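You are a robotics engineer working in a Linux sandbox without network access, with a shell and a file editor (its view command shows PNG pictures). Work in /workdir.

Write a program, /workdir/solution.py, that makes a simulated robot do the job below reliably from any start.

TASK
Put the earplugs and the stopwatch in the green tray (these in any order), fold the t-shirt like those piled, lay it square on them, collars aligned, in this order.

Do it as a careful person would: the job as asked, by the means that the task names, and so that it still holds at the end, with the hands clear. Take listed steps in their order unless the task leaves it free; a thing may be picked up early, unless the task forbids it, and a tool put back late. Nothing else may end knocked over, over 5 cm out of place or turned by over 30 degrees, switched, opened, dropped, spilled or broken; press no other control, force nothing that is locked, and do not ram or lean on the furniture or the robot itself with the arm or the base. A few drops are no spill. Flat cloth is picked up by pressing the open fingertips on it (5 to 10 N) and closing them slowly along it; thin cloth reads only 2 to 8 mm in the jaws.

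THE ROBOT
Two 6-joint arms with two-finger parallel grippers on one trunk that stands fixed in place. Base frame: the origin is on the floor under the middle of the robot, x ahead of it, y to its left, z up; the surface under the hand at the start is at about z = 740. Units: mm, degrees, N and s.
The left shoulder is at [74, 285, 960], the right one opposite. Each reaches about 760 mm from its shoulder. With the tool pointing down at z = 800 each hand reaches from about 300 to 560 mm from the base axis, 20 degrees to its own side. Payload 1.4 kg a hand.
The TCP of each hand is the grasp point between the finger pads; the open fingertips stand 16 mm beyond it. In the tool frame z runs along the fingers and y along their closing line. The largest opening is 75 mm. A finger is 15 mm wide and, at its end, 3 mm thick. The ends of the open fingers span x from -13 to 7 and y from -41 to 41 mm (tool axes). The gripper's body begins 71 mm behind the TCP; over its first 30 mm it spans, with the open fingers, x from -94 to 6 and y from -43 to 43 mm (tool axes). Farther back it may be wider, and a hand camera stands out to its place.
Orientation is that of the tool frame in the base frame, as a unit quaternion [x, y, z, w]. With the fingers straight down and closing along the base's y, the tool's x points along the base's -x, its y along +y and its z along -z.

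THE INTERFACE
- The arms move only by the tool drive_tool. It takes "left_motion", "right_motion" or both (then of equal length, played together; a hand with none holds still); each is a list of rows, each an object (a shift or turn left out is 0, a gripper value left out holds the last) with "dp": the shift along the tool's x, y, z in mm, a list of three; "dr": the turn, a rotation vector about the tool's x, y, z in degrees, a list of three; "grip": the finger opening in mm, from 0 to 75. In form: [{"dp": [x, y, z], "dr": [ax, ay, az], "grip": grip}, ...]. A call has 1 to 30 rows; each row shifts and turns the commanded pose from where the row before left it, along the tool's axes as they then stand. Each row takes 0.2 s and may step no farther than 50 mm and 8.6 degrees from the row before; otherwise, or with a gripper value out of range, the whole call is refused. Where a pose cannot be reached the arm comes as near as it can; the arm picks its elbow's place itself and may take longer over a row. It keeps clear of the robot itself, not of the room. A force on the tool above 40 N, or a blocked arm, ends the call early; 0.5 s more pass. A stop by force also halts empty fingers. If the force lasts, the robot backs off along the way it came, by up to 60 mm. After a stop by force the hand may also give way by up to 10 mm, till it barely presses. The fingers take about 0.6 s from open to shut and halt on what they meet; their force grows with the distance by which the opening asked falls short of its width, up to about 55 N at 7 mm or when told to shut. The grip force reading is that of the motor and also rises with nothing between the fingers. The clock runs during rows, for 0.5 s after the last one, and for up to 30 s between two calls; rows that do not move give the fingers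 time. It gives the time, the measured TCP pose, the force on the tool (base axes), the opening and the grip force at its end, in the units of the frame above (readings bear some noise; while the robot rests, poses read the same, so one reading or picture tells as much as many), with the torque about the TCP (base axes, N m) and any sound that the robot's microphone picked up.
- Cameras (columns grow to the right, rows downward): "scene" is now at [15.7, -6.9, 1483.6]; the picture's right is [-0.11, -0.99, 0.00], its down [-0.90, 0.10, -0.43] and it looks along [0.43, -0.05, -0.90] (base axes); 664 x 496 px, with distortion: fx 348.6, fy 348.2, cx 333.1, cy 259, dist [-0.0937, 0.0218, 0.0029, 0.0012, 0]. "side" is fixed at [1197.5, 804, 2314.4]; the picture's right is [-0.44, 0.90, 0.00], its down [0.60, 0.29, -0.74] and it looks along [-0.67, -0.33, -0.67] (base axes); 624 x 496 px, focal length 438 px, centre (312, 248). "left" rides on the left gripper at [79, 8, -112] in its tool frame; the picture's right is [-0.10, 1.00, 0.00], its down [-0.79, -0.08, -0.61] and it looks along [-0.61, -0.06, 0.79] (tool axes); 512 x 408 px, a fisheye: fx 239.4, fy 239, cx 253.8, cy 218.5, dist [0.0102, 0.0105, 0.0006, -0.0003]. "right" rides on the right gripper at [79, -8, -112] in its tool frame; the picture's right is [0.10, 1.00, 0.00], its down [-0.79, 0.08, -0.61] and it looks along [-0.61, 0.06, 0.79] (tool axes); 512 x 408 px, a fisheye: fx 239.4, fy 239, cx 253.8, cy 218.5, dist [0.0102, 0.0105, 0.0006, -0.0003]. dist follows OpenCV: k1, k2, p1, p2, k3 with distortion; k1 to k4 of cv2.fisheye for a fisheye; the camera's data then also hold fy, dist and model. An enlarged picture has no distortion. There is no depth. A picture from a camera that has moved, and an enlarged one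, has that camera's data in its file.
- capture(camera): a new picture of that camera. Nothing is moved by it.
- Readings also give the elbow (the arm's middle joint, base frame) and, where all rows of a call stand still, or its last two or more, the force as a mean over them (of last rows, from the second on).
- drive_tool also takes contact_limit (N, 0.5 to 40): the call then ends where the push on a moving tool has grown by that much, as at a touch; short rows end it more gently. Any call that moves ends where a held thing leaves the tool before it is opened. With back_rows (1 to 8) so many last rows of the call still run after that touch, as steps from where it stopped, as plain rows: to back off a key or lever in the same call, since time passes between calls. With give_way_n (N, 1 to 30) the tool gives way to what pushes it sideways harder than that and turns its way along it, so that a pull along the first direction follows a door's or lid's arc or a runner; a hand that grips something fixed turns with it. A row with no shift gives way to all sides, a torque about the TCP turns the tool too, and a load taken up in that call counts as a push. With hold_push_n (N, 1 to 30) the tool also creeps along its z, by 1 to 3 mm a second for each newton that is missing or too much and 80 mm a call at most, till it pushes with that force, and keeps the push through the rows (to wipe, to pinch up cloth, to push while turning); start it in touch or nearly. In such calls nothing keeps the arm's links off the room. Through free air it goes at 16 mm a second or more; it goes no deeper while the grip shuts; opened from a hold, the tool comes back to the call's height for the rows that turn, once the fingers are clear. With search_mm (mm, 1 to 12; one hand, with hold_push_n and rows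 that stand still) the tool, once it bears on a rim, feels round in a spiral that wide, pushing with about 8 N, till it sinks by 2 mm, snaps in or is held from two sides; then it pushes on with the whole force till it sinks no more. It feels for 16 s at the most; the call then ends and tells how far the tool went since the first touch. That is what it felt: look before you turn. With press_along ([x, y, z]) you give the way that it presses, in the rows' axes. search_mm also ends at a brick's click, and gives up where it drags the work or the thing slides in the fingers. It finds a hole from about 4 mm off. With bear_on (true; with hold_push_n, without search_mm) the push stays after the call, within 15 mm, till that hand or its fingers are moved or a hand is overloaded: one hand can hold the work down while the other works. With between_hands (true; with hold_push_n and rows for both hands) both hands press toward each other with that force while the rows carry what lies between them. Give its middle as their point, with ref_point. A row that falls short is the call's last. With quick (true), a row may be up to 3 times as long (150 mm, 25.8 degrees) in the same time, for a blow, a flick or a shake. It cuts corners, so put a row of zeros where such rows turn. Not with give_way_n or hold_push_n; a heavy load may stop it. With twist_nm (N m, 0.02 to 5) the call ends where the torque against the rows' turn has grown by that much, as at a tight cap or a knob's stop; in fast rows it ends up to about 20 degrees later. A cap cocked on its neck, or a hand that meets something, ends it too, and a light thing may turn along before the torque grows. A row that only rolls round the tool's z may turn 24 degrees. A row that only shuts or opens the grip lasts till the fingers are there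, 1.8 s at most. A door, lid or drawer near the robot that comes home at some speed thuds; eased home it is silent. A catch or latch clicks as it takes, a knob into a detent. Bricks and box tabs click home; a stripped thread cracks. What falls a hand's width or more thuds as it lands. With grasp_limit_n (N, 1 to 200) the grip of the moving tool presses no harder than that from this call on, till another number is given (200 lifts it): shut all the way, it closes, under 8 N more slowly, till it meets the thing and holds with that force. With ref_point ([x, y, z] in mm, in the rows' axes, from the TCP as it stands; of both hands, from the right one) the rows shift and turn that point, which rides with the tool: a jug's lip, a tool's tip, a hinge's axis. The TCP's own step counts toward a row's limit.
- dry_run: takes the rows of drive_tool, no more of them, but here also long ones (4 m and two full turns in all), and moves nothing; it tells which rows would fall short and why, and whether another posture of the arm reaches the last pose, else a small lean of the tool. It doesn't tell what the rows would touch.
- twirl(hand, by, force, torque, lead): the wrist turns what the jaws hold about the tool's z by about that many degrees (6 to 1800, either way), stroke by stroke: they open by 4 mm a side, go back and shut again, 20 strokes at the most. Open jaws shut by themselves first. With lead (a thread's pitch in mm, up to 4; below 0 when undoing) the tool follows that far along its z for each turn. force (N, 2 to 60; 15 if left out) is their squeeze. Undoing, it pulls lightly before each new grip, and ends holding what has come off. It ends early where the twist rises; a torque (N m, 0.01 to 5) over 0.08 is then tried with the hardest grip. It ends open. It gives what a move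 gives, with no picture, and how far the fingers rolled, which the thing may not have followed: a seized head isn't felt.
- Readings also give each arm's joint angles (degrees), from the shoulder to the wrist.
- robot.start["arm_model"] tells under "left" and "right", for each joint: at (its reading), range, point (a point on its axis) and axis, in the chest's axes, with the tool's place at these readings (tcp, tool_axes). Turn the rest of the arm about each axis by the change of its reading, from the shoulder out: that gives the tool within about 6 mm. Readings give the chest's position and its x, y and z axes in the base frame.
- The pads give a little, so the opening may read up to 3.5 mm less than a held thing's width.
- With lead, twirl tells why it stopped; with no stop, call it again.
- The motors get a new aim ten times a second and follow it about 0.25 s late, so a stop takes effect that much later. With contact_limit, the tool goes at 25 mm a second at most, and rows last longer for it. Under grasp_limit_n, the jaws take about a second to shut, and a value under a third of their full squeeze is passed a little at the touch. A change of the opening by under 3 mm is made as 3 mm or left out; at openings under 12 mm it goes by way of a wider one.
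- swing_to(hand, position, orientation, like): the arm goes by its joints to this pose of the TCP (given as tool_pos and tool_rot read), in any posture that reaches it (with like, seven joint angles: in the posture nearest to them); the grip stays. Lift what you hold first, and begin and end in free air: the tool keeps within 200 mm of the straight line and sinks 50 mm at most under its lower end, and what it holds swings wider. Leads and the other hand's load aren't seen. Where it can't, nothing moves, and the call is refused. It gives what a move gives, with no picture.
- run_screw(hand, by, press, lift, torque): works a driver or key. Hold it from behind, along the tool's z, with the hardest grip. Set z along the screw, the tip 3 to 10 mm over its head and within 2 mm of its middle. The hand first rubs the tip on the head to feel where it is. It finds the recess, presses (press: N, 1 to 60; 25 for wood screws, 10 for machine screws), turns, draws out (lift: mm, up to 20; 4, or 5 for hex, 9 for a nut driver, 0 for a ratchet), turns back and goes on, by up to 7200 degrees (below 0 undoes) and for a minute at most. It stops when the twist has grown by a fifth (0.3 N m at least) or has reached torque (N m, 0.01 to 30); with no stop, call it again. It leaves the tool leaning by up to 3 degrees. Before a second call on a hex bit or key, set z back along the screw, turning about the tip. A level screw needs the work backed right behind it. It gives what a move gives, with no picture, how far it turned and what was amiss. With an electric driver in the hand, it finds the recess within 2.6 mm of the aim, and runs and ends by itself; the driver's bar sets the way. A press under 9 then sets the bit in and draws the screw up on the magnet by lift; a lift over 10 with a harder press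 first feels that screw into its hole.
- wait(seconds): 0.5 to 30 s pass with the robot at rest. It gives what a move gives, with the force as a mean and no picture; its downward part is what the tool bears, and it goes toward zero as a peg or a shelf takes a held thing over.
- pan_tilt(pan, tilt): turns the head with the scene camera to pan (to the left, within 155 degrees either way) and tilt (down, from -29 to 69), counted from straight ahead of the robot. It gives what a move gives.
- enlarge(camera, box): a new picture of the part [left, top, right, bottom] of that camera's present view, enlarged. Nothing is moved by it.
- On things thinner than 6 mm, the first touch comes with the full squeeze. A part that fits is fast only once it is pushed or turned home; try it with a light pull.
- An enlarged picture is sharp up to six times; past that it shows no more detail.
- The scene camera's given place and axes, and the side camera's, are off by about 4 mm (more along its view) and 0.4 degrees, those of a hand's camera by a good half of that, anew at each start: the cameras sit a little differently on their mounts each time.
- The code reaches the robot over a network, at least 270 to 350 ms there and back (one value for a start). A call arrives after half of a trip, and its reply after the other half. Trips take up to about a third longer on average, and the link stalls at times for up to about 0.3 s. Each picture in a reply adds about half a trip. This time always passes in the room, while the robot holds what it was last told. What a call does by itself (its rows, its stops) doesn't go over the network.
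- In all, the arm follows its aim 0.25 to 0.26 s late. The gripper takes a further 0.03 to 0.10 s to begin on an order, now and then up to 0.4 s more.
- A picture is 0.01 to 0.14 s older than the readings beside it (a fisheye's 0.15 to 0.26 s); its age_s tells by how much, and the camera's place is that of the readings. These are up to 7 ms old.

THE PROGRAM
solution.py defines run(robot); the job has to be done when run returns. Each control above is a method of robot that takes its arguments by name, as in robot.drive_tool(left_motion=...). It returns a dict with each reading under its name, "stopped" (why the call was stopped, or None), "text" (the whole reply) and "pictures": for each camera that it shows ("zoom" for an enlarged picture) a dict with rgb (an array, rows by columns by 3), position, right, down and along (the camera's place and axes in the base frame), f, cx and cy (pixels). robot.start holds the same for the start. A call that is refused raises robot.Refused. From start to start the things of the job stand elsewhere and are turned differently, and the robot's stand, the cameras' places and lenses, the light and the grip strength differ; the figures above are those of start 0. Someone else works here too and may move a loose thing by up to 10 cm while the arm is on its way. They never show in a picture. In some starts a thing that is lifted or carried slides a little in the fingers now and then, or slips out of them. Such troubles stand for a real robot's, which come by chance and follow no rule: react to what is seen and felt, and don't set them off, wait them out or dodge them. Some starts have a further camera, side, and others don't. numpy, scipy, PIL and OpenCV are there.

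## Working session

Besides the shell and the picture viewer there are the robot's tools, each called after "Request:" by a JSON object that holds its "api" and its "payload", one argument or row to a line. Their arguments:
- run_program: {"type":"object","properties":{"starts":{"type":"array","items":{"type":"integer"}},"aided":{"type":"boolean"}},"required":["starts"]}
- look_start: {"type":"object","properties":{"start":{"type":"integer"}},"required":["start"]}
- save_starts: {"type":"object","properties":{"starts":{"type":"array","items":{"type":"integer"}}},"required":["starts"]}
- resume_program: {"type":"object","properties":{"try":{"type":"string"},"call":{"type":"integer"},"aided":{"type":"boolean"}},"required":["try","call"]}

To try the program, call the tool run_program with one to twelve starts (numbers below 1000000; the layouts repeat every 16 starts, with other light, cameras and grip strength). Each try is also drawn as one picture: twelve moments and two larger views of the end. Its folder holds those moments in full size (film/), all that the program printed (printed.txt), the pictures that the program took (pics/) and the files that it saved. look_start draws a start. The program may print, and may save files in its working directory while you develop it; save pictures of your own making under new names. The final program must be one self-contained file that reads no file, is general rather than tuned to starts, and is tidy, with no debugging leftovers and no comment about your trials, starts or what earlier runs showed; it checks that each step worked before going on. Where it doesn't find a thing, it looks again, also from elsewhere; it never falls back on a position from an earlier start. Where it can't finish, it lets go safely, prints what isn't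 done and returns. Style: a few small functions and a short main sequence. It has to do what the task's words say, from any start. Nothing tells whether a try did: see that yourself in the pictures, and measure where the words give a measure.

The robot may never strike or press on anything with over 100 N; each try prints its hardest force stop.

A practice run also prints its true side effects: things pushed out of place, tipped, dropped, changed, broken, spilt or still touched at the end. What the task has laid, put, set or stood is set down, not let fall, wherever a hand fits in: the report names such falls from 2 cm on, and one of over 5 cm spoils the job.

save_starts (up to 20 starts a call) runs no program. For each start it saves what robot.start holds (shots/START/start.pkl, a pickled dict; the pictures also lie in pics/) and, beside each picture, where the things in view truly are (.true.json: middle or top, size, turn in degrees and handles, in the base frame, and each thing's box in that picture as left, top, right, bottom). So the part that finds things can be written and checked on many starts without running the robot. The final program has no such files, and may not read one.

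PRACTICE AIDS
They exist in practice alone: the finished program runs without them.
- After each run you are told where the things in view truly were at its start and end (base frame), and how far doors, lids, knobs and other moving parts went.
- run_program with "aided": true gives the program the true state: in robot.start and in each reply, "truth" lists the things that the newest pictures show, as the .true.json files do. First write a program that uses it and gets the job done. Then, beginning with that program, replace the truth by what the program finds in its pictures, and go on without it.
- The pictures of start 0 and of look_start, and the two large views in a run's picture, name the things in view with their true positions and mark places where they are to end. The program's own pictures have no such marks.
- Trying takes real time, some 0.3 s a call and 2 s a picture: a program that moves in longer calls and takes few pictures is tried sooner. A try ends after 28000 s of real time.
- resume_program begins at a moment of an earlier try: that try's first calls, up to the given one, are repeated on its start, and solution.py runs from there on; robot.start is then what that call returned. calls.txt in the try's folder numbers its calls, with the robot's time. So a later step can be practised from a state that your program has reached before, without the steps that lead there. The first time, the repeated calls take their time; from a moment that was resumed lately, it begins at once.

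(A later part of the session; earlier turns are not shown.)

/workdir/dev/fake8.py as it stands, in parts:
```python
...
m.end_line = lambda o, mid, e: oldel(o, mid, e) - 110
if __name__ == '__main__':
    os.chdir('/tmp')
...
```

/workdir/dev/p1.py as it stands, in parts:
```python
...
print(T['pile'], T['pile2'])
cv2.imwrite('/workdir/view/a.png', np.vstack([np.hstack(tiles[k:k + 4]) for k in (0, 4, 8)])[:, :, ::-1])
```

Request:
{"api": "run_program", "payload": {
  "starts": [16,17,18,20,21,23,26,27,28,29,30,31]
}}

```text
start 16: the program ran to its end; ended at 186 s after 104 calls; force stops 0; side effects: none; picture: runs/020_start16/film.png
truly, at the start (base frame, mm): earplugs middle [576.0, -532.0, 762.0], turned -110.0 degrees; odds tray top [505.0, 320.0, 744.0], turned 0.0 degrees; stopwatch middle [500.0, -392.0, 750.0], turned 13.0 degrees; blue t-shirt middle [444.0, -70.0, 742.0], its own corners (two of the hem, then the upper outer ends) [[191.0, -261.0, 742.0], [178.0, 103.0, 742.0], [561.0, 209.0, 743.0], [580.0, -340.0, 743.0]], the middle of its top edge [668.0, -62.0, 742.0], 100% lying open; folded blue t-shirt middle [303.0, -453.0, 771.0], turned -89.0 degrees; folded blue t-shirt middle [312.0, -460.0, 750.0], turned -91.0 degrees; green tray middle [505.0, 320.0, 757.0], turned 0.0 degrees
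truly, at the end (base frame, mm): earplugs middle [259.0, 115.0, 763.0], turned -23.0 degrees; odds tray top [506.0, 328.0, 744.0], turned 1.0 degrees; stopwatch middle [538.0, 325.0, 754.0], turned -90.0 degrees; blue t-shirt middle [445.0, -69.0, 742.0], its own corners (two of the hem, then the upper outer ends) [[190.0, -258.0, 742.0], [186.0, 107.0, 742.0], [561.0, 209.0, 742.0], [581.0, -340.0, 742.0]], the middle of its top edge [668.0, -62.0, 742.0], 100% lying open; folded blue t-shirt middle [303.0, -453.0, 771.0], turned -89.0 degrees; folded blue t-shirt middle [312.0, -460.0, 750.0], turned -91.0 degrees; green tray middle [506.0, 328.0, 757.0], turned 1.0 degrees
pile 310,-468,1,208 see -4,8,-6/-78 see -1,2,0/-78 | r stop 508,-406 -79 -64,8>0,8 gap 49.4 off 4,-1,3 put 260,141,740 off 0,-1,4 49.4 F 7
see -13,-11,0/67 see -2,0,0/68 | l stop 280,120 70 -68,10>-4,10 gap 49.8 off 2,-2,0 put 545,320,739 off -4,1,0 49.8 F 7
see 13,0,-31 see -10,8,24 | r earp 581,-545 -47 0,28>0,28 gap 46.4 off 9,-5,5 put 260,141,740 off -2,1,3 46.4 F 4
see None | l earp 706,703 81 None gap 74.9 Stopped: cannot find the earplugs. Not done: put the earplugs and the stopwatch in the tray.

start 17: the program ran to its end; ended at 129 s after 85 calls; force stops 0; side effects: none; picture: runs/020_start17/film.png
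truly, at the start (base frame, mm): earplugs middle [564.0, -327.0, 762.0], turned 26.0 degrees; odds tray top [505.0, 470.0, 744.0], turned 0.0 degrees; stopwatch middle [549.0, -232.0, 750.0], turned 89.0 degrees; blue t-shirt middle [444.0, 80.0, 742.0], its own corners (two of the hem, then the upper outer ends) [[191.0, -111.0, 742.0], [178.0, 253.0, 742.0], [561.0, 359.0, 743.0], [580.0, -190.0, 743.0]], the middle of its top edge [668.0, 88.0, 742.0], 100% lying open; folded blue t-shirt middle [321.0, -303.0, 771.0], turned -97.0 degrees; folded blue t-shirt middle [329.0, -318.0, 750.0], turned -99.0 degrees; green tray middle [505.0, 470.0, 757.0], turned 0.0 degrees; plug-on coil middle [162.0, -860.0, 753.0], turned -90.0 degrees
truly, at the end (base frame, mm): earplugs middle [242.0, 279.0, 762.0], turned 111.0 degrees; odds tray top [505.0, 470.0, 744.0], turned 0.0 degrees; stopwatch middle [549.0, -232.0, 750.0], turned 89.0 degrees; blue t-shirt middle [444.0, 80.0, 742.0], its own corners (two of the hem, then the upper outer ends) [[191.0, -111.0, 742.0], [178.0, 253.0, 742.0], [561.0, 359.0, 742.0], [581.0, -190.0, 742.0]], the middle of its top edge [668.0, 88.0, 742.0], 100% lying open; plug-on coil middle [162.0, -860.0, 753.0], turned -90.0 degrees; green tray middle [505.0, 470.0, 757.0], turned 0.0 degrees; plug-on coil middle [162.0, -915.0, 753.0], turned -82.0 degrees; folded blue t-shirt middle [321.0, -303.0, 771.0], turned -97.0 degrees; folded blue t-shirt middle [329.0, -318.0, 750.0], turned -99.0 degrees; plug-on coil middle [162.0, -973.0, 753.0], turned -96.0 degrees
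pile 319,-307,-6,201 see 21,-5,-20 see -6,-1,12 | r earp 555,-322 -34 0,36>8,40 gap 47.6 off -1,2,1 put 240,293,740 off -1,0,5 47.2 F 7
see None | l earp 230,268 47 None gap 74.9 see None | l earp 230,268 46 None gap 74.9 see None | l earp 230,268 48 None gap 74.9 see None | l earp 230,267 47 None gap 74.9 see None | l earp 230,268 47 None gap 74.9 Stopped: cannot get the earplugs into the tray. Not done: put the earplugs and the stopwatch in the tray.

start 18: the program ran to its end; ended at 175 s after 98 calls; force stops 0; side effects: none; picture: runs/020_start18/film.png
truly, at the start (base frame, mm): earplugs middle [679.0, -493.0, 762.0], turned -138.0 degrees; odds tray top [505.0, 320.0, 744.0], turned 0.0 degrees; stopwatch middle [545.0, -482.0, 750.0], turned -63.0 degrees; blue t-shirt middle [444.0, -70.0, 742.0], its own corners (two of the hem, then the upper outer ends) [[191.0, -261.0, 742.0], [178.0, 103.0, 742.0], [561.0, 209.0, 743.0], [580.0, -340.0, 743.0]], the middle of its top edge [668.0, -62.0, 742.0], 100% lying open; folded blue t-shirt middle [316.0, -426.0, 771.0], turned -98.0 degrees; folded blue t-shirt middle [325.0, -442.0, 750.0], turned -101.0 degrees; green tray middle [505.0, 320.0, 757.0], turned 0.0 degrees
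truly, at the end (base frame, mm): earplugs middle [444.0, 326.0, 766.0], turned 1.0 degrees; odds tray top [505.0, 320.0, 744.0], turned 0.0 degrees; stopwatch middle [533.0, 324.0, 754.0], turned 88.0 degrees; blue t-shirt middle [444.0, -70.0, 742.0], its own corners (two of the hem, then the upper outer ends) [[191.0, -261.0, 742.0], [178.0, 103.0, 742.0], [561.0, 209.0, 742.0], [581.0, -340.0, 742.0]], the middle of its top edge [668.0, -62.0, 742.0], 100% lying open; folded blue t-shirt middle [316.0, -426.0, 771.0], turned -98.0 degrees; folded blue t-shirt middle [325.0, -442.0, 750.0], turned -101.0 degrees; green tray middle [505.0, 320.0, 757.0], turned 0.0 degrees; plug-on coil middle [162.0, -1010.0, 753.0], turned -90.0 degrees
pile 315,-429,-8,202 see 5,-10,0/27 see -4,-1,3/26 | r stop 545,-481 27 48,20>0,20 gap 49.3 off -1,-2,-2 put 248,148,740 off 1,0,4 49.3 F 7
see -6,-1,-7/68 see 2,-2,2/68 | l stop 256,145 69 -72,20>-4,20 gap 49.5 off -9,4,0 put 543,324,743 off -5,0,-5 49.5 F 4
see 12,-12,-2 see -9,1,7 | r earp 674,-490 -40 0,48>4,48 gap 48.4 off 0,-1,0 put 248,148,740 off 2,9,7 48.2 F 7
see 5,7,-26 see 9,-10,-12 | l earp 255,148 32 -8,0>-4,0 gap 45.7 off 1,-4,25 put 465,324,744 off -3,0,-9 45.7 F 1

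start 20: the program ran to its end; ended at 131 s after 84 calls; force stops 0; side effects: none; picture: runs/020_start20/film.png
truly, at the start (base frame, mm): earplugs middle [573.0, -492.0, 762.0], turned 88.0 degrees; odds tray top [505.0, 370.0, 744.0], turned 0.0 degrees; stopwatch middle [549.0, -407.0, 750.0], turned 6.0 degrees; blue t-shirt middle [444.0, -20.0, 742.0], its own corners (two of the hem, then the upper outer ends) [[191.0, -211.0, 742.0], [178.0, 153.0, 742.0], [561.0, 259.0, 743.0], [580.0, -290.0, 743.0]], the middle of its top edge [668.0, -12.0, 742.0], 100% lying open; folded blue t-shirt middle [306.0, -377.0, 771.0], turned -85.0 degrees; folded blue t-shirt middle [320.0, -381.0, 750.0], turned -87.0 degrees; plug-on coil middle [162.0, -960.0, 753.0], turned -90.0 degrees
truly, at the end (base frame, mm): earplugs middle [234.0, 184.0, 762.0], turned -180.0 degrees; odds tray top [505.0, 370.0, 744.0], turned 0.0 degrees; stopwatch middle [549.0, -407.0, 750.0], turned 6.0 degrees; blue t-shirt middle [444.0, -20.0, 742.0], its own corners (two of the hem, then the upper outer ends) [[191.0, -211.0, 742.0], [178.0, 153.0, 742.0], [561.0, 259.0, 743.0], [581.0, -290.0, 743.0]], the middle of its top edge [668.0, -12.0, 742.0], 100% lying open; folded blue t-shirt middle [306.0, -377.0, 771.0], turned -85.0 degrees; folded blue t-shirt middle [320.0, -381.0, 750.0], turned -87.0 degrees; green tray middle [505.0, 370.0, 757.0], turned 0.0 degrees; plug-on coil middle [162.0, -960.0, 753.0], turned -90.0 degrees; plug-on coil middle [162.0, -1015.0, 753.0], turned -82.0 degrees
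pile 311,-388,5,204 see 9,3,-31 see -1,1,17 | r earp 574,-497 -45 0,24>0,24 gap 46.8 off 0,-1,-2 put 251,186,740 off -2,-6,-7 46.4 F 6
see None | l earp 233,168 37 None gap 74.9 see None | l earp 234,168 36 None gap 74.9 see None | l earp 234,168 36 None gap 74.9 see None | l earp 234,168 36 None gap 74.9 see None | l earp 234,169 39 None gap 74.9 Stopped: cannot get the earplugs into the tray. Not done: put the earplugs and the stopwatch in the tray.

start 21: the program ran to its end; ended at 183 s after 100 calls; force stops 0; side effects: none; picture: runs/020_start21/film.png
truly, at the start (base frame, mm): earplugs middle [577.0, -360.0, 762.0], turned -34.0 degrees; odds tray top [555.0, 370.0, 744.0], turned 0.0 degrees; stopwatch middle [571.0, -466.0, 750.0], turned -107.0 degrees; blue t-shirt middle [494.0, -20.0, 742.0], its own corners (two of the hem, then the upper outer ends) [[241.0, -211.0, 742.0], [228.0, 153.0, 742.0], [611.0, 259.0, 743.0], [630.0, -290.0, 743.0]], the middle of its top edge [718.0, -12.0, 742.0], 100% lying open; folded blue t-shirt middle [360.0, -378.0, 771.0], turned -95.0 degrees; folded blue t-shirt middle [369.0, -391.0, 750.0], turned -98.0 degrees; green tray middle [555.0, 370.0, 757.0], turned 0.0 degrees
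truly, at the end (base frame, mm): earplugs middle [511.0, 365.0, 766.0], turned 69.0 degrees; odds tray top [554.0, 366.0, 744.0], turned 1.0 degrees; stopwatch middle [583.0, 370.0, 754.0], turned 85.0 degrees; blue t-shirt middle [494.0, -18.0, 742.0], its own corners (two of the hem, then the upper outer ends) [[238.0, -205.0, 742.0], [237.0, 159.0, 742.0], [611.0, 259.0, 742.0], [628.0, -289.0, 742.0]], the middle of its top edge [717.0, -12.0, 742.0], 100% lying open; folded blue t-shirt middle [360.0, -378.0, 771.0], turned -95.0 degrees; folded blue t-shirt middle [369.0, -391.0, 750.0], turned -98.0 degrees; plug-on coil middle [212.0, -960.0, 753.0], turned -90.0 degrees; green tray middle [554.0, 366.0, 757.0], turned 1.0 degrees; plug-on coil middle [212.0, -1015.0, 753.0], turned -82.0 degrees
pile 356,-380,-5,200 see 30,-9,-35 see -7,3,14 | r earp 566,-356 -37 0,22>0,22 gap 46.1 off 4,-2,9 put 292,192,740 off -3,-5,-4 45.9 F 5
see 4,25,-30 see 12,-9,-4 see -4,1,0 | l earp 276,154 34 -4,0>-8,0 gap 46.6 off -4,-2,24 put 514,368,741 off -1,-1,-9 46.6 F 1
see 9,-7,-6/-14 see 0,3,1/-14 | r stop 565,-464 -16 4,22>0,22 gap 49.7 off -2,-4,2 put 291,193,740 off 0,5,6 49.7 F 6
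see -12,13,-13/63 see 7,-2,-1/62 | l stop 288,181 63 -92,18>-8,18 gap 50.8 off -3,5,8 put 591,367,736 off 0,1,6 49.9 F 8

start 23: the program ran to its end; ended at 137 s after 86 calls; force stops 1, the hardest at 40 N; side effects: none; picture: runs/020_start23/film.png
truly, at the start (base frame, mm): earplugs middle [561.0, -399.0, 762.0], turned 136.0 degrees; odds tray top [505.0, 370.0, 744.0], turned 0.0 degrees; stopwatch middle [697.0, -322.0, 750.0], turned 90.0 degrees; blue t-shirt middle [444.0, -20.0, 742.0], its own corners (two of the hem, then the upper outer ends) [[191.0, -211.0, 742.0], [178.0, 153.0, 742.0], [561.0, 259.0, 743.0], [580.0, -290.0, 743.0]], the middle of its top edge [668.0, -12.0, 742.0], 100% lying open; folded blue t-shirt middle [303.0, -379.0, 771.0], turned -80.0 degrees; folded blue t-shirt middle [316.0, -377.0, 750.0], turned -82.0 degrees; green tray middle [505.0, 370.0, 757.0], turned 0.0 degrees
truly, at the end (base frame, mm): earplugs middle [246.0, 164.0, 763.0], turned -141.0 degrees; odds tray top [505.0, 370.0, 744.0], turned 0.0 degrees; stopwatch middle [697.0, -322.0, 750.0], turned 90.0 degrees; blue t-shirt middle [444.0, -20.0, 742.0], its own corners (two of the hem, then the upper outer ends) [[191.0, -211.0, 742.0], [178.0, 153.0, 743.0], [561.0, 259.0, 742.0], [581.0, -290.0, 742.0]], the middle of its top edge [668.0, -12.0, 742.0], 100% lying open; folded blue t-shirt middle [303.0, -379.0, 771.0], turned -80.0 degrees; folded blue t-shirt middle [316.0, -377.0, 750.0], turned -82.0 degrees; green tray middle [505.0, 370.0, 757.0], turned 0.0 degrees; plug-on coil middle [162.0, -960.0, 753.0], turned -90.0 degrees
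pile 299,-376,11,203 see 39,-21,-40 see -7,1,0 see -6,-3,18 STOP settle<take stopped in row 2 (right hand): the force on the tool passed its limit at 40 N (the reading  | | r earp 549,-387 -39 0,18>0,14 gap 46.0 off 2,7,12 put 237,197,740 off -1,-5,-7 46.0 F 6
see None | l earp 235,159 43 None gap 74.9 see None | l earp 234,159 41 None gap 74.9 see None | l earp 234,159 41 None gap 74.9 see None | l earp 235,159 43 None gap 74.9 see None | l earp 234,159 41 None gap 74.9 Stopped: cannot get the earplugs into the tray. Not done: put the earplugs and the stopwatch in the tray.

start 26: the program ran to its end; ended at 220 s after 118 calls; force stops 0; side effects: none; picture: runs/020_start26/film.png
truly, at the start (base frame, mm): earplugs middle [759.0, -222.0, 762.0], turned 80.0 degrees; odds tray top [505.0, 470.0, 744.0], turned 0.0 degrees; stopwatch middle [518.0, -434.0, 750.0], turned -42.0 degrees; blue t-shirt middle [444.0, 80.0, 742.0], its own corners (two of the hem, then the upper outer ends) [[191.0, -111.0, 742.0], [178.0, 253.0, 742.0], [561.0, 359.0, 743.0], [580.0, -190.0, 743.0]], the middle of its top edge [668.0, 88.0, 742.0], 100% lying open; folded blue t-shirt middle [302.0, -283.0, 771.0], turned -91.0 degrees; folded blue t-shirt middle [311.0, -292.0, 750.0], turned -93.0 degrees
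truly, at the end (base frame, mm): earplugs middle [1169.0, -264.0, 266.0], turned -5.0 degrees; odds tray top [505.0, 470.0, 744.0], turned 0.0 degrees; stopwatch middle [534.0, 469.0, 754.0], turned -92.0 degrees; blue t-shirt middle [444.0, 80.0, 742.0], its own corners (two of the hem, then the upper outer ends) [[191.0, -111.0, 742.0], [178.0, 253.0, 742.0], [561.0, 359.0, 742.0], [581.0, -190.0, 742.0]], the middle of its top edge [668.0, 88.0, 742.0], 100% lying open; plug-on coil middle [162.0, -860.0, 753.0], turned -90.0 degrees; green tray middle [505.0, 470.0, 757.0], turned 0.0 degrees; plug-on coil middle [162.0, -915.0, 753.0], turned -82.0 degrees; folded blue t-shirt middle [302.0, -283.0, 771.0], turned -91.0 degrees; folded blue t-shirt middle [311.0, -292.0, 750.0], turned -93.0 degrees; plug-on coil middle [162.0, -973.0, 753.0], turned -96.0 degrees
pile 297,-276,0,198 see 9,-10,-2/47 see 0,-6,2/47 | r stop 511,-418 48 64,42>12,42 gap 49.9 off 3,-2,2 put 237,300,740 off 1,-2,3 49.9 F 5
see 10,-1,-7/87 see -2,1,1/86 | l stop 233,303 84 84,12>-20,12 gap 49.4 off 7,1,3 put 539,474,746 off -2,-1,-3 49.4 F 5
see 25,-16,-11 see -8,-4,7 | r earp 742,-206 -19 None gap 0.0 see 26,-16,-11 see -10,-3,9 | r earp 758,-206 -19 None gap 0.0 see 22,-17,-7 see -2,-4,4 see 9,3,-3 STOP take<stow stopped in row 1 (right hand): the held thing left the tool; the commanded pose is now the  | | r earp 778,-205 -18 None gap 0.0 SOUND withdraw<stow Stopped: cannot find the earplugs. Not done: put the earplugs and the stopwatch in the tray.

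start 27: the program ran to its end; ended at 218 s after 132 calls; force stops 1, the hardest at 40 N; side effects: none; picture: runs/020_start27/film.png
truly, at the start (base frame, mm): earplugs middle [555.0, -331.0, 762.0], turned -1.0 degrees; odds tray top [555.0, 470.0, 744.0], turned 0.0 degrees; stopwatch middle [561.0, -462.0, 750.0], turned 17.0 degrees; blue t-shirt middle [494.0, 80.0, 742.0], its own corners (two of the hem, then the upper outer ends) [[241.0, -111.0, 742.0], [228.0, 253.0, 742.0], [611.0, 359.0, 743.0], [630.0, -190.0, 743.0]], the middle of its top edge [718.0, 88.0, 742.0], 100% lying open; folded blue t-shirt middle [347.0, -315.0, 771.0], turned -96.0 degrees; folded blue t-shirt middle [356.0, -328.0, 750.0], turned -98.0 degrees; plug-on coil middle [212.0, -860.0, 753.0], turned -90.0 degrees; plug-on coil middle [212.0, -915.0, 753.0], turned -82.0 degrees
truly, at the end (base frame, mm): earplugs middle [512.0, 465.0, 766.0], turned 24.0 degrees; odds tray top [556.0, 467.0, 744.0], turned 0.0 degrees; stopwatch middle [587.0, 467.0, 754.0], turned 90.0 degrees; blue t-shirt middle [493.0, 84.0, 742.0], its own corners (two of the hem, then the upper outer ends) [[236.0, -100.0, 742.0], [236.0, 263.0, 742.0], [613.0, 359.0, 741.0], [624.0, -188.0, 742.0]], the middle of its top edge [717.0, 88.0, 742.0], 100% lying open; plug-on coil middle [212.0, -860.0, 753.0], turned -90.0 degrees; plug-on coil middle [212.0, -915.0, 753.0], turned -82.0 degrees; green tray middle [556.0, 467.0, 757.0], turned 0.0 degrees; folded blue t-shirt middle [347.0, -315.0, 771.0], turned -96.0 degrees; plug-on coil middle [212.0, -973.0, 753.0], turned -96.0 degrees; folded blue t-shirt middle [356.0, -328.0, 750.0], turned -98.0 degrees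; plug-on coil middle [212.0, -1028.0, 753.0], turned -86.0 degrees
pile 351,-325,-5,202 see 59,-10,-17 see 21,-10,-3 see -2,-10,13 | r earp 555,-337 -37 52,44>0,44 gap 47.3 off -1,0,-1 put 304,291,740 off -2,-6,-8 47.3 F 4
see -5,7,-25 see 8,1,-1 | l earp 291,282 48 0,10>-20,10 gap 46.4 off 3,-3,11 put 521,469,739 off -1,-1,-8 46.4 F 3
see 0,5,-14/-74 see 4,0,3/-73 | r stop 565,-471 -74 -56,46>0,46 gap 49.3 off -1,1,-2 put 303,300,740 off -3,-1,-5 49.3 F 4
see -3,4,-8/69 see 1,2,2/69 STOP settle<take stopped in row 2 (left hand): the force on the tool passed its limit at 40 N (the readings  | | l stop 300,303 67 None gap 75.1 see -3,4,-7/68 see 1,0,1/69 | l stop 300,303 67 68,26>-16,26 gap 49.6 off -5,3,1 STOP bring<stow stopped in row 6 (left hand): the held thing left the tool; the commanded pose is now the   | LOST 12.8
see -4,3,-7/70 see 2,1,0/70 | l stop 332,310 68 68,26>-16,26 gap 49.3 off -5,1,1 put 593,470,743 off -6,-1,-4 49.3 F 5

start 28: the program ran to its end; ended at 211 s after 128 calls; force stops 0; side effects: none; picture: runs/020_start28/film.png
truly, at the start (base frame, mm): earplugs middle [708.0, -354.0, 762.0], turned -62.0 degrees; odds tray top [505.0, 370.0, 744.0], turned 0.0 degrees; stopwatch middle [534.0, -364.0, 750.0], turned -90.0 degrees; blue t-shirt middle [444.0, -20.0, 742.0], its own corners (two of the hem, then the upper outer ends) [[191.0, -211.0, 742.0], [178.0, 153.0, 742.0], [561.0, 259.0, 743.0], [580.0, -290.0, 743.0]], the middle of its top edge [668.0, -12.0, 742.0], 100% lying open; folded blue t-shirt middle [297.0, -413.0, 771.0], turned -94.0 degrees; folded blue t-shirt middle [306.0, -425.0, 750.0], turned -96.0 degrees; green tray middle [505.0, 370.0, 757.0], turned 0.0 degrees
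truly, at the end (base frame, mm): earplugs middle [256.0, 205.0, 762.0], turned 13.0 degrees; odds tray top [505.0, 370.0, 744.0], turned 0.0 degrees; stopwatch middle [546.0, 370.0, 754.0], turned 90.0 degrees; blue t-shirt middle [444.0, -20.0, 742.0], its own corners (two of the hem, then the upper outer ends) [[191.0, -211.0, 742.0], [178.0, 153.0, 742.0], [561.0, 259.0, 742.0], [581.0, -290.0, 742.0]], the middle of its top edge [668.0, -12.0, 742.0], 100% lying open; folded blue t-shirt middle [297.0, -413.0, 771.0], turned -94.0 degrees; folded blue t-shirt middle [306.0, -425.0, 750.0], turned -96.0 degrees; green tray middle [505.0, 370.0, 757.0], turned 0.0 degrees; plug-on coil middle [162.0, -960.0, 753.0], turned -90.0 degrees; plug-on coil middle [162.0, -1015.0, 753.0], turned -82.0 degrees
pile 297,-416,-3,204 see 5,-6,-3/-1 see -3,-1,3/-1 | r stop 533,-362 0 8,18>0,18 gap 49.6 off 1,2,-2 put 246,198,740 off -3,-1,6 49.6 F 8
see -3,-10,-2/71 see 2,5,2/71 | l stop 249,188 71 -76,22>-8,22 gap 49.6 off -3,3,-1 put 541,370,744 off 2,0,2 49.2 F 5
see 16,-10,-6 see -6,0,6 | r earp 702,-349 -32 0,48>0,42 gap 48.8 off 1,0,6 put 246,198,740 off 5,15,17 48.8 F 10
see None | l earp 247,200 39 None gap 75.2 see None | l earp 247,200 39 None gap 75.2 see None | l earp 247,200 39 None gap 75.2 see None | l earp 247,200 39 None gap 75.2 see None | l earp 247,200 39 None gap 75.2 Stopped: cannot get the earplugs into the tray. Not done: put the earplugs and the stopwatch in the tray.

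start 29: the program ran to its end; ended at 166 s after 90 calls; force stops 0; side effects: none; picture: runs/020_start29/film.png
truly, at the start (base frame, mm): earplugs middle [772.0, -371.0, 762.0], turned 26.0 degrees; odds tray top [505.0, 320.0, 744.0], turned 0.0 degrees; stopwatch middle [550.0, -468.0, 750.0], turned -4.0 degrees; blue t-shirt middle [444.0, -70.0, 742.0], its own corners (two of the hem, then the upper outer ends) [[191.0, -261.0, 742.0], [178.0, 103.0, 742.0], [561.0, 209.0, 743.0], [580.0, -340.0, 743.0]], the middle of its top edge [668.0, -62.0, 742.0], 100% lying open; folded blue t-shirt middle [327.0, -453.0, 771.0], turned -91.0 degrees; folded blue t-shirt middle [336.0, -462.0, 750.0], turned -94.0 degrees; green tray middle [505.0, 320.0, 757.0], turned 0.0 degrees
truly, at the end (base frame, mm): earplugs middle [252.0, 159.0, 762.0], turned 98.0 degrees; odds tray top [505.0, 327.0, 744.0], turned 0.0 degrees; stopwatch middle [535.0, 325.0, 754.0], turned 87.0 degrees; blue t-shirt middle [444.0, -70.0, 742.0], its own corners (two of the hem, then the upper outer ends) [[191.0, -261.0, 742.0], [179.0, 104.0, 742.0], [561.0, 209.0, 742.0], [581.0, -340.0, 742.0]], the middle of its top edge [668.0, -62.0, 742.0], 100% lying open; folded blue t-shirt middle [327.0, -453.0, 771.0], turned -91.0 degrees; folded blue t-shirt middle [336.0, -462.0, 750.0], turned -94.0 degrees; green tray middle [505.0, 327.0, 757.0], turned 0.0 degrees; plug-on coil middle [162.0, -1010.0, 753.0], turned -90.0 degrees
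pile 326,-468,-2,209 see -2,2,-8/87 see 1,0,1/86 | r stop 549,-479 86 -72,30>0,30 gap 49.6 off -1,0,4 put 246,141,740 off 1,5,2 49.5 F 5
see 3,5,-7/64 see 1,2,0/65 | l stop 239,133 65 108,6>-4,6 gap 50.3 off -1,-1,4 put 541,320,742 off -2,0,-2 50.3 F 6
see 14,5,-7 see -6,6,6 | r earp 768,-381 -31 0,56>8,50 gap 47.9 off 5,0,11 put 246,141,740 off 8,16,19 47.9 F 10
Stopped: cannot find the earplugs. Not done: put the earplugs and the stopwatch in the tray.

start 30: the program ran to its end; ended at 88 s after 48 calls; force stops 0; side effects: none; picture: runs/020_start30/film.png
truly, at the start (base frame, mm): earplugs middle [535.0, -560.0, 762.0], turned 6.0 degrees; odds tray top [505.0, 320.0, 744.0], turned 0.0 degrees; stopwatch middle [537.0, -395.0, 750.0], turned -138.0 degrees; blue t-shirt middle [444.0, -70.0, 742.0], its own corners (two of the hem, then the upper outer ends) [[191.0, -261.0, 742.0], [178.0, 103.0, 742.0], [561.0, 209.0, 743.0], [580.0, -340.0, 743.0]], the middle of its top edge [668.0, -62.0, 742.0], 100% lying open; folded blue t-shirt middle [300.0, -392.0, 771.0], turned -90.0 degrees; folded blue t-shirt middle [309.0, -401.0, 750.0], turned -93.0 degrees; green tray middle [505.0, 320.0, 757.0], turned 0.0 degrees
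truly, at the end (base frame, mm): earplugs middle [253.0, 116.0, 763.0], turned 104.0 degrees; odds tray top [505.0, 320.0, 744.0], turned 0.0 degrees; stopwatch middle [537.0, -395.0, 750.0], turned -138.0 degrees; blue t-shirt middle [444.0, -70.0, 742.0], its own corners (two of the hem, then the upper outer ends) [[191.0, -261.0, 742.0], [178.0, 103.0, 743.0], [561.0, 209.0, 742.0], [581.0, -340.0, 742.0]], the middle of its top edge [668.0, -62.0, 742.0], 100% lying open; folded blue t-shirt middle [300.0, -392.0, 771.0], turned -90.0 degrees; folded blue t-shirt middle [309.0, -401.0, 750.0], turned -93.0 degrees; green tray middle [505.0, 320.0, 757.0], turned 0.0 degrees
pile 299,-395,0,204 see 22,-33,-27 see 1,2,-5 see -14,6,28 | r earp 530,-554 -52 0,24>0,24 gap 46.6 off 4,-4,3 put 247,149,740 off -2,-4,1 46.6 F 9
Stopped: cannot find the earplugs. Not done: put the earplugs and the stopwatch in the tray.

start 31: the program ran to its end; ended at 198 s after 114 calls; force stops 1, the hardest at 40 N; side effects: none; picture: runs/020_start31/film.png
truly, at the start (base frame, mm): earplugs middle [689.0, -348.0, 762.0], turned 107.0 degrees; odds tray top [505.0, 470.0, 744.0], turned 0.0 degrees; stopwatch middle [464.0, -489.0, 750.0], turned 71.0 degrees; blue t-shirt middle [444.0, 80.0, 742.0], its own corners (two of the hem, then the upper outer ends) [[191.0, -111.0, 742.0], [178.0, 253.0, 742.0], [561.0, 359.0, 743.0], [580.0, -190.0, 743.0]], the middle of its top edge [668.0, 88.0, 742.0], 100% lying open; folded blue t-shirt middle [335.0, -284.0, 771.0], turned -107.0 degrees; folded blue t-shirt middle [341.0, -295.0, 750.0], turned -110.0 degrees
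truly, at the end (base frame, mm): earplugs middle [458.0, 479.0, 766.0], turned -165.0 degrees; odds tray top [505.0, 470.0, 744.0], turned 0.0 degrees; stopwatch middle [536.0, 472.0, 754.0], turned 93.0 degrees; blue t-shirt middle [440.0, 89.0, 742.0], its own corners (two of the hem, then the upper outer ends) [[182.0, -94.0, 742.0], [183.0, 268.0, 744.0], [565.0, 363.0, 741.0], [569.0, -184.0, 742.0]], the middle of its top edge [664.0, 91.0, 742.0], 100% lying open; plug-on coil middle [162.0, -860.0, 753.0], turned -90.0 degrees; green tray middle [505.0, 470.0, 757.0], turned 0.0 degrees; plug-on coil middle [162.0, -915.0, 753.0], turned -82.0 degrees; folded blue t-shirt middle [335.0, -284.0, 771.0], turned -107.0 degrees; folded blue t-shirt middle [341.0, -295.0, 750.0], turned -110.0 degrees; plug-on coil middle [162.0, -973.0, 753.0], turned -96.0 degrees
pile 335,-285,-17,199 see 5,-8,-1/-21 see 0,0,-2/-18 | r stop 464,-485 -18 8,42>0,42 gap 50.2 off 2,1,1 put 250,297,740 off 2,5,7 50.0 F 5
see -12,5,-5/69 see 2,0,0/72 | l stop 261,291 73 72,14>-20,14 gap 49.7 off -15,3,1 put 542,470,743 off -3,0,-2 49.7 F 2
see 20,-5,-10 see -9,1,8 | r earp 685,-344 -29 0,44>0,44 gap 47.2 off -1,-2,-2 put 250,297,740 off 1,1,3 47.2 F 6
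see -8,13,-19 see 11,-2,-15 STOP settle<take stopped in row 3 (left hand): the force on the tool passed its limit at 40 N (the readings  | | l earp 253,282 49 None gap 74.5 see -8,13,-21 see 16,-3,-19 | l earp 253,282 49 -4,-4>-24,-4 gap 45.7 off 0,1,25 put 471,476,743 off 0,0,-9 45.5 F 2
```

```bash
cd /workdir; ls runs/020_start17/pics | grep png | tr '\n' ' '; ls runs/020_start26/pics | grep png | tr '\n' ' '; cat dev/cam.py; head -c 1500 runs/020_start17/calls.txt; ls runs/020_start17 runs/020_start17/film
```

```text
000_left.png 000_right.png 000_scene.png 000_side.png 004_scene.png 005_zoom.png 006_zoom.png 007_zoom.png 008_zoom.png 009_zoom.png 010_zoom.png 011_zoom.png 013_zoom.png 014_zoom.png 015_zoom.png 016_zoom.png 019_right.png 021_right.png 039_zoom.png 040_zoom.png 041_zoom.png 042_zoom.png 043_zoom.png 046_left.png 051_zoom.png 052_zoom.png 054_zoom.png 055_zoom.png 056_zoom.png 059_left.png 064_zoom.png 065_zoom.png 066_zoom.png 067_zoom.png 068_zoom.png 071_left.png 076_zoom.png 077_zoom.png 078_zoom.png 079_zoom.png 080_zoom.png 083_left.png 088_zoom.png 089_zoom.png 090_zoom.png 091_zoom.png 092_zoom.png 095_left.png 100_zoom.png 101_zoom.png 102_zoom.png 103_zoom.png 000_left.png 000_right.png 000_scene.png 000_side.png 004_scene.png 005_zoom.png 006_zoom.png 007_zoom.png 008_zoom.png 009_zoom.png 010_zoom.png 011_zoom.png 013_zoom.png 014_zoom.png 015_zoom.png 016_zoom.png 019_right.png 021_right.png 039_zoom.png 040_zoom.png 041_zoom.png 042_zoom.png 043_zoom.png 046_left.png 049_left.png 056_left.png 065_zoom.png 066_zoom.png 067_zoom.png 068_zoom.png 069_zoom.png 070_zoom.png 071_zoom.png 073_zoom.png 074_zoom.png 077_right.png 079_right.png 089_zoom.png 090_zoom.png 091_zoom.png 092_zoom.png 093_zoom.png 096_right.png 098_right.png 107_zoom.png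 108_zoom.png 109_zoom.png 110_zoom.png 111_zoom.png 114_right.png 116_right.png 118_right.png 127_zoom.png 128_zoom.png 129_zoom.png 130_zoom.png 132_left.png 136_left.png 139_right.png 143_right.png import numpy as np, cv2, json, pickle
def load(path):
    d=json.load(open(path.replace('.png','.json')))
    d={k:(np.array(v) if isinstance(v,list) else v) for k,v in d.items()}
    d['rgb']=cv2.imread(path)[:,:,::-1].copy()
    return d
def project(pic,P):
    P=np.asarray(P,float); d=P-pic['position']
    x,y,z=d@pic['right'],d@pic['down'],d@pic['along']
    k=pic.get('dist')
    if pic.get('model')=='fisheye':
        r=np.hypot(x,y)+1e-9; t=np.arctan2(r,z)
        s=t*(1+k[0]*t**2+k[1]*t**4+k[2]*t**6+k[3]*t**8)/r
        u,v=x*s,y*s
    else:
        u,v=x/z,y/z
        if k is not None:
            r2=u*u+v*v; s=1+k[0]*r2+k[1]*r2**2+k[4]*r2**3
            u,v=u*s+2*k[2]*u*v+k[3]*(r2+2*u*u), v*s+k[2]*(r2+2*v*v)+2*k[3]*u*v
    return np.stack([pic['f']*u+pic['cx'],pic.get('fy',pic['f'])*v+pic['cy']],-1)
def top(pic,z,x0=100,x1=900,y0=-700,y1=700,s=1.0):
    xs=np.arange(x1,x0,-s); ys=np.arange(y1,y0,-s)
    X,Y=np.meshgrid(xs,ys,indexing='ij')
    uv=project(pic,np.stack([X,Y,np.full_like(X,z,dtype=float)],-1)).astype(np.float32)
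    return cv2.remap(pic['rgb'],uv[...,0],uv[...,1],cv2.INTER_CUBIC)
def grid(im,x0=100,x1=900,y0=-700,y1=700,s=1.0,step=100):
    im=np.ascontiguousarray(im[:,:,::-1])
    for x in range(int(np.floor(x0/step))*step+step,int(x1),step):
        r=int((x1-x)/s); im[r,::4]=(0,0,255); cv2.putText(im,str(x),(2,r-2),0,0.4,(0,0,255))
    for y in range(int(np.floor(y0/step))*step+step,int(y1),step):
        c=int((y1-y)/s); im[::4,c]=(0,0,255); cv2.putText(im,str(y),(c+2,12),0,0.4,(0,0,255))
    return im
1 1.8 s swing_to
2 3.2 s swing_to
3 4.6 s pan_tilt
4 5.0 s capture
5 5.5 s enlarge
6 6.1 s enlarge
7 6.8 s enlarge
8 7.5 s enlarge
9 8.7 s enlarge
10 9.5 s enlarge
11 10.3 s enlarge
12 11.0 s enlarge
13 11.9 s enlarge
14 12.7 s enlarge
15 13.7 s enlarge
16 17.8 s drive_tool
17 18.2 s capture
18 20.6 s drive_tool
19 21.1 s capture
20 23.2 s drive_tool
21 24.5 s drive_tool
22 27.8 s drive_tool
23 35.1 s drive_tool
24 37.5 s drive_tool
25 38.8 s drive_tool
26 40.5 s drive_tool
27 42.6 s drive_tool
28 44.2 s drive_tool
29 46.5 s drive_tool
30 53.5 s drive_tool
31 55.4 s drive_tool
32 55.7 s enlarge
33 56.5 s enlarge
34 57.2 s enlarge
35 58.0 s enlarge
36 59.0 s enlarge
37 62.2 s drive_tool
38 62.6 s capture
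39 64.5 s drive_tool
40 66.3 s drive_tool
41 69.1 s drive_tool
42 69.5 s enlarge
43 70.2 s enlarge
44 71.1 s enlarge
45 72.0 s enlarge
46 72.9 s enlarge
47 76.1 s drive_tool
48 76.5 s capture
49 78.5 s drive_tool
50 80.3 s drive_tool
51 83.3 s drive_tool
52 83.7 s enlarge
53 84.5 s enlarge
54 85.3 s enlarge
55 86.1 s enlarge
56 87.0 s enlarge
57 90.3 s drive_tool
58 90.6 s capture
59 92.6 s drive_tool
60 94.4 s drive_tool
61 97.3 s drive_tool
62 97.6 s enlarge
63 98.5 s enlarge
64 99.2 s enlarge
65 100.0 s enlarge
66 101.1 s enlarge
67 104.4 s drive_tool
68 104.8 s capture
69 106.8 s drive_tool
70 108.6 s drive_tool
71 111.5 s drive_tool
72 111.8 s enlarge
73 112.7 s enlarge
74 113.6 s enlarge
75 114.6 s enlarge
76 115.8 s enlarge
77 119.1 s drive_tool
78 119.4 s capture
79 12runs/020_start17:
calls.txt
film
film.png
log.json
pics
printed.txt
solution.py

runs/020_start17/film:
00_0s.png
01_10s.png
02_23s.png
03_35s.png
04_46s.png
05_59s.png
06_70s.png
07_83s.png
08_97s.png
09_104s.png
10_119s.png
11_129s.png
```

```bash
cd /workdir/dev; cat > mont.py <<'E'
import sys, cv2, numpy as np, glob
def mont(ims, cols, w, labels=None, out='/workdir/view/a.png'):
    h = int(w * .8); T = []
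    for i, im in enumerate(ims):
        k = min(w / im.shape[1], h / im.shape[0]); im = cv2.resize(im, None, fx=k, fy=k, interpolation=cv2.INTER_AREA if k < 1 else cv2.INTER_CUBIC)
        t = np.zeros((h, w, 3), np.uint8); t[:im.shape[0], :im.shape[1]] = im[:h, :w]
        if labels: cv2.putText(t, labels[i], (3, 14), 0, .5, (0, 0, 255), 1)
        T.append(t)
    while len(T) % cols: T.append(T[0] * 0)
    cv2.imwrite(out, np.vstack([np.hstack(T[i:i + cols]) for i in range(0, len(T), cols)]))
if __name__ == '__main__':
    run, cols, w = sys.argv[1], int(sys.argv[2]), int(sys.argv[3]); ims, L = [], []
    for a in sys.argv[4:]:
        s, ns = a.split(':')
        for n in ns.split(','):
            f = glob.glob(f'/workdir/runs/{run}_start{s}/pics/{int(n):03d}_*.png')[0]; ims.append(cv2.imread(f)); L.append(f'{s}:{n}')
    mont(ims, cols, w, L)
E
python mont.py 020 4 480 17:8,19,21,41 17:42,46 26:77,79,116,118 26:46,49
```

```text
(no output)
```

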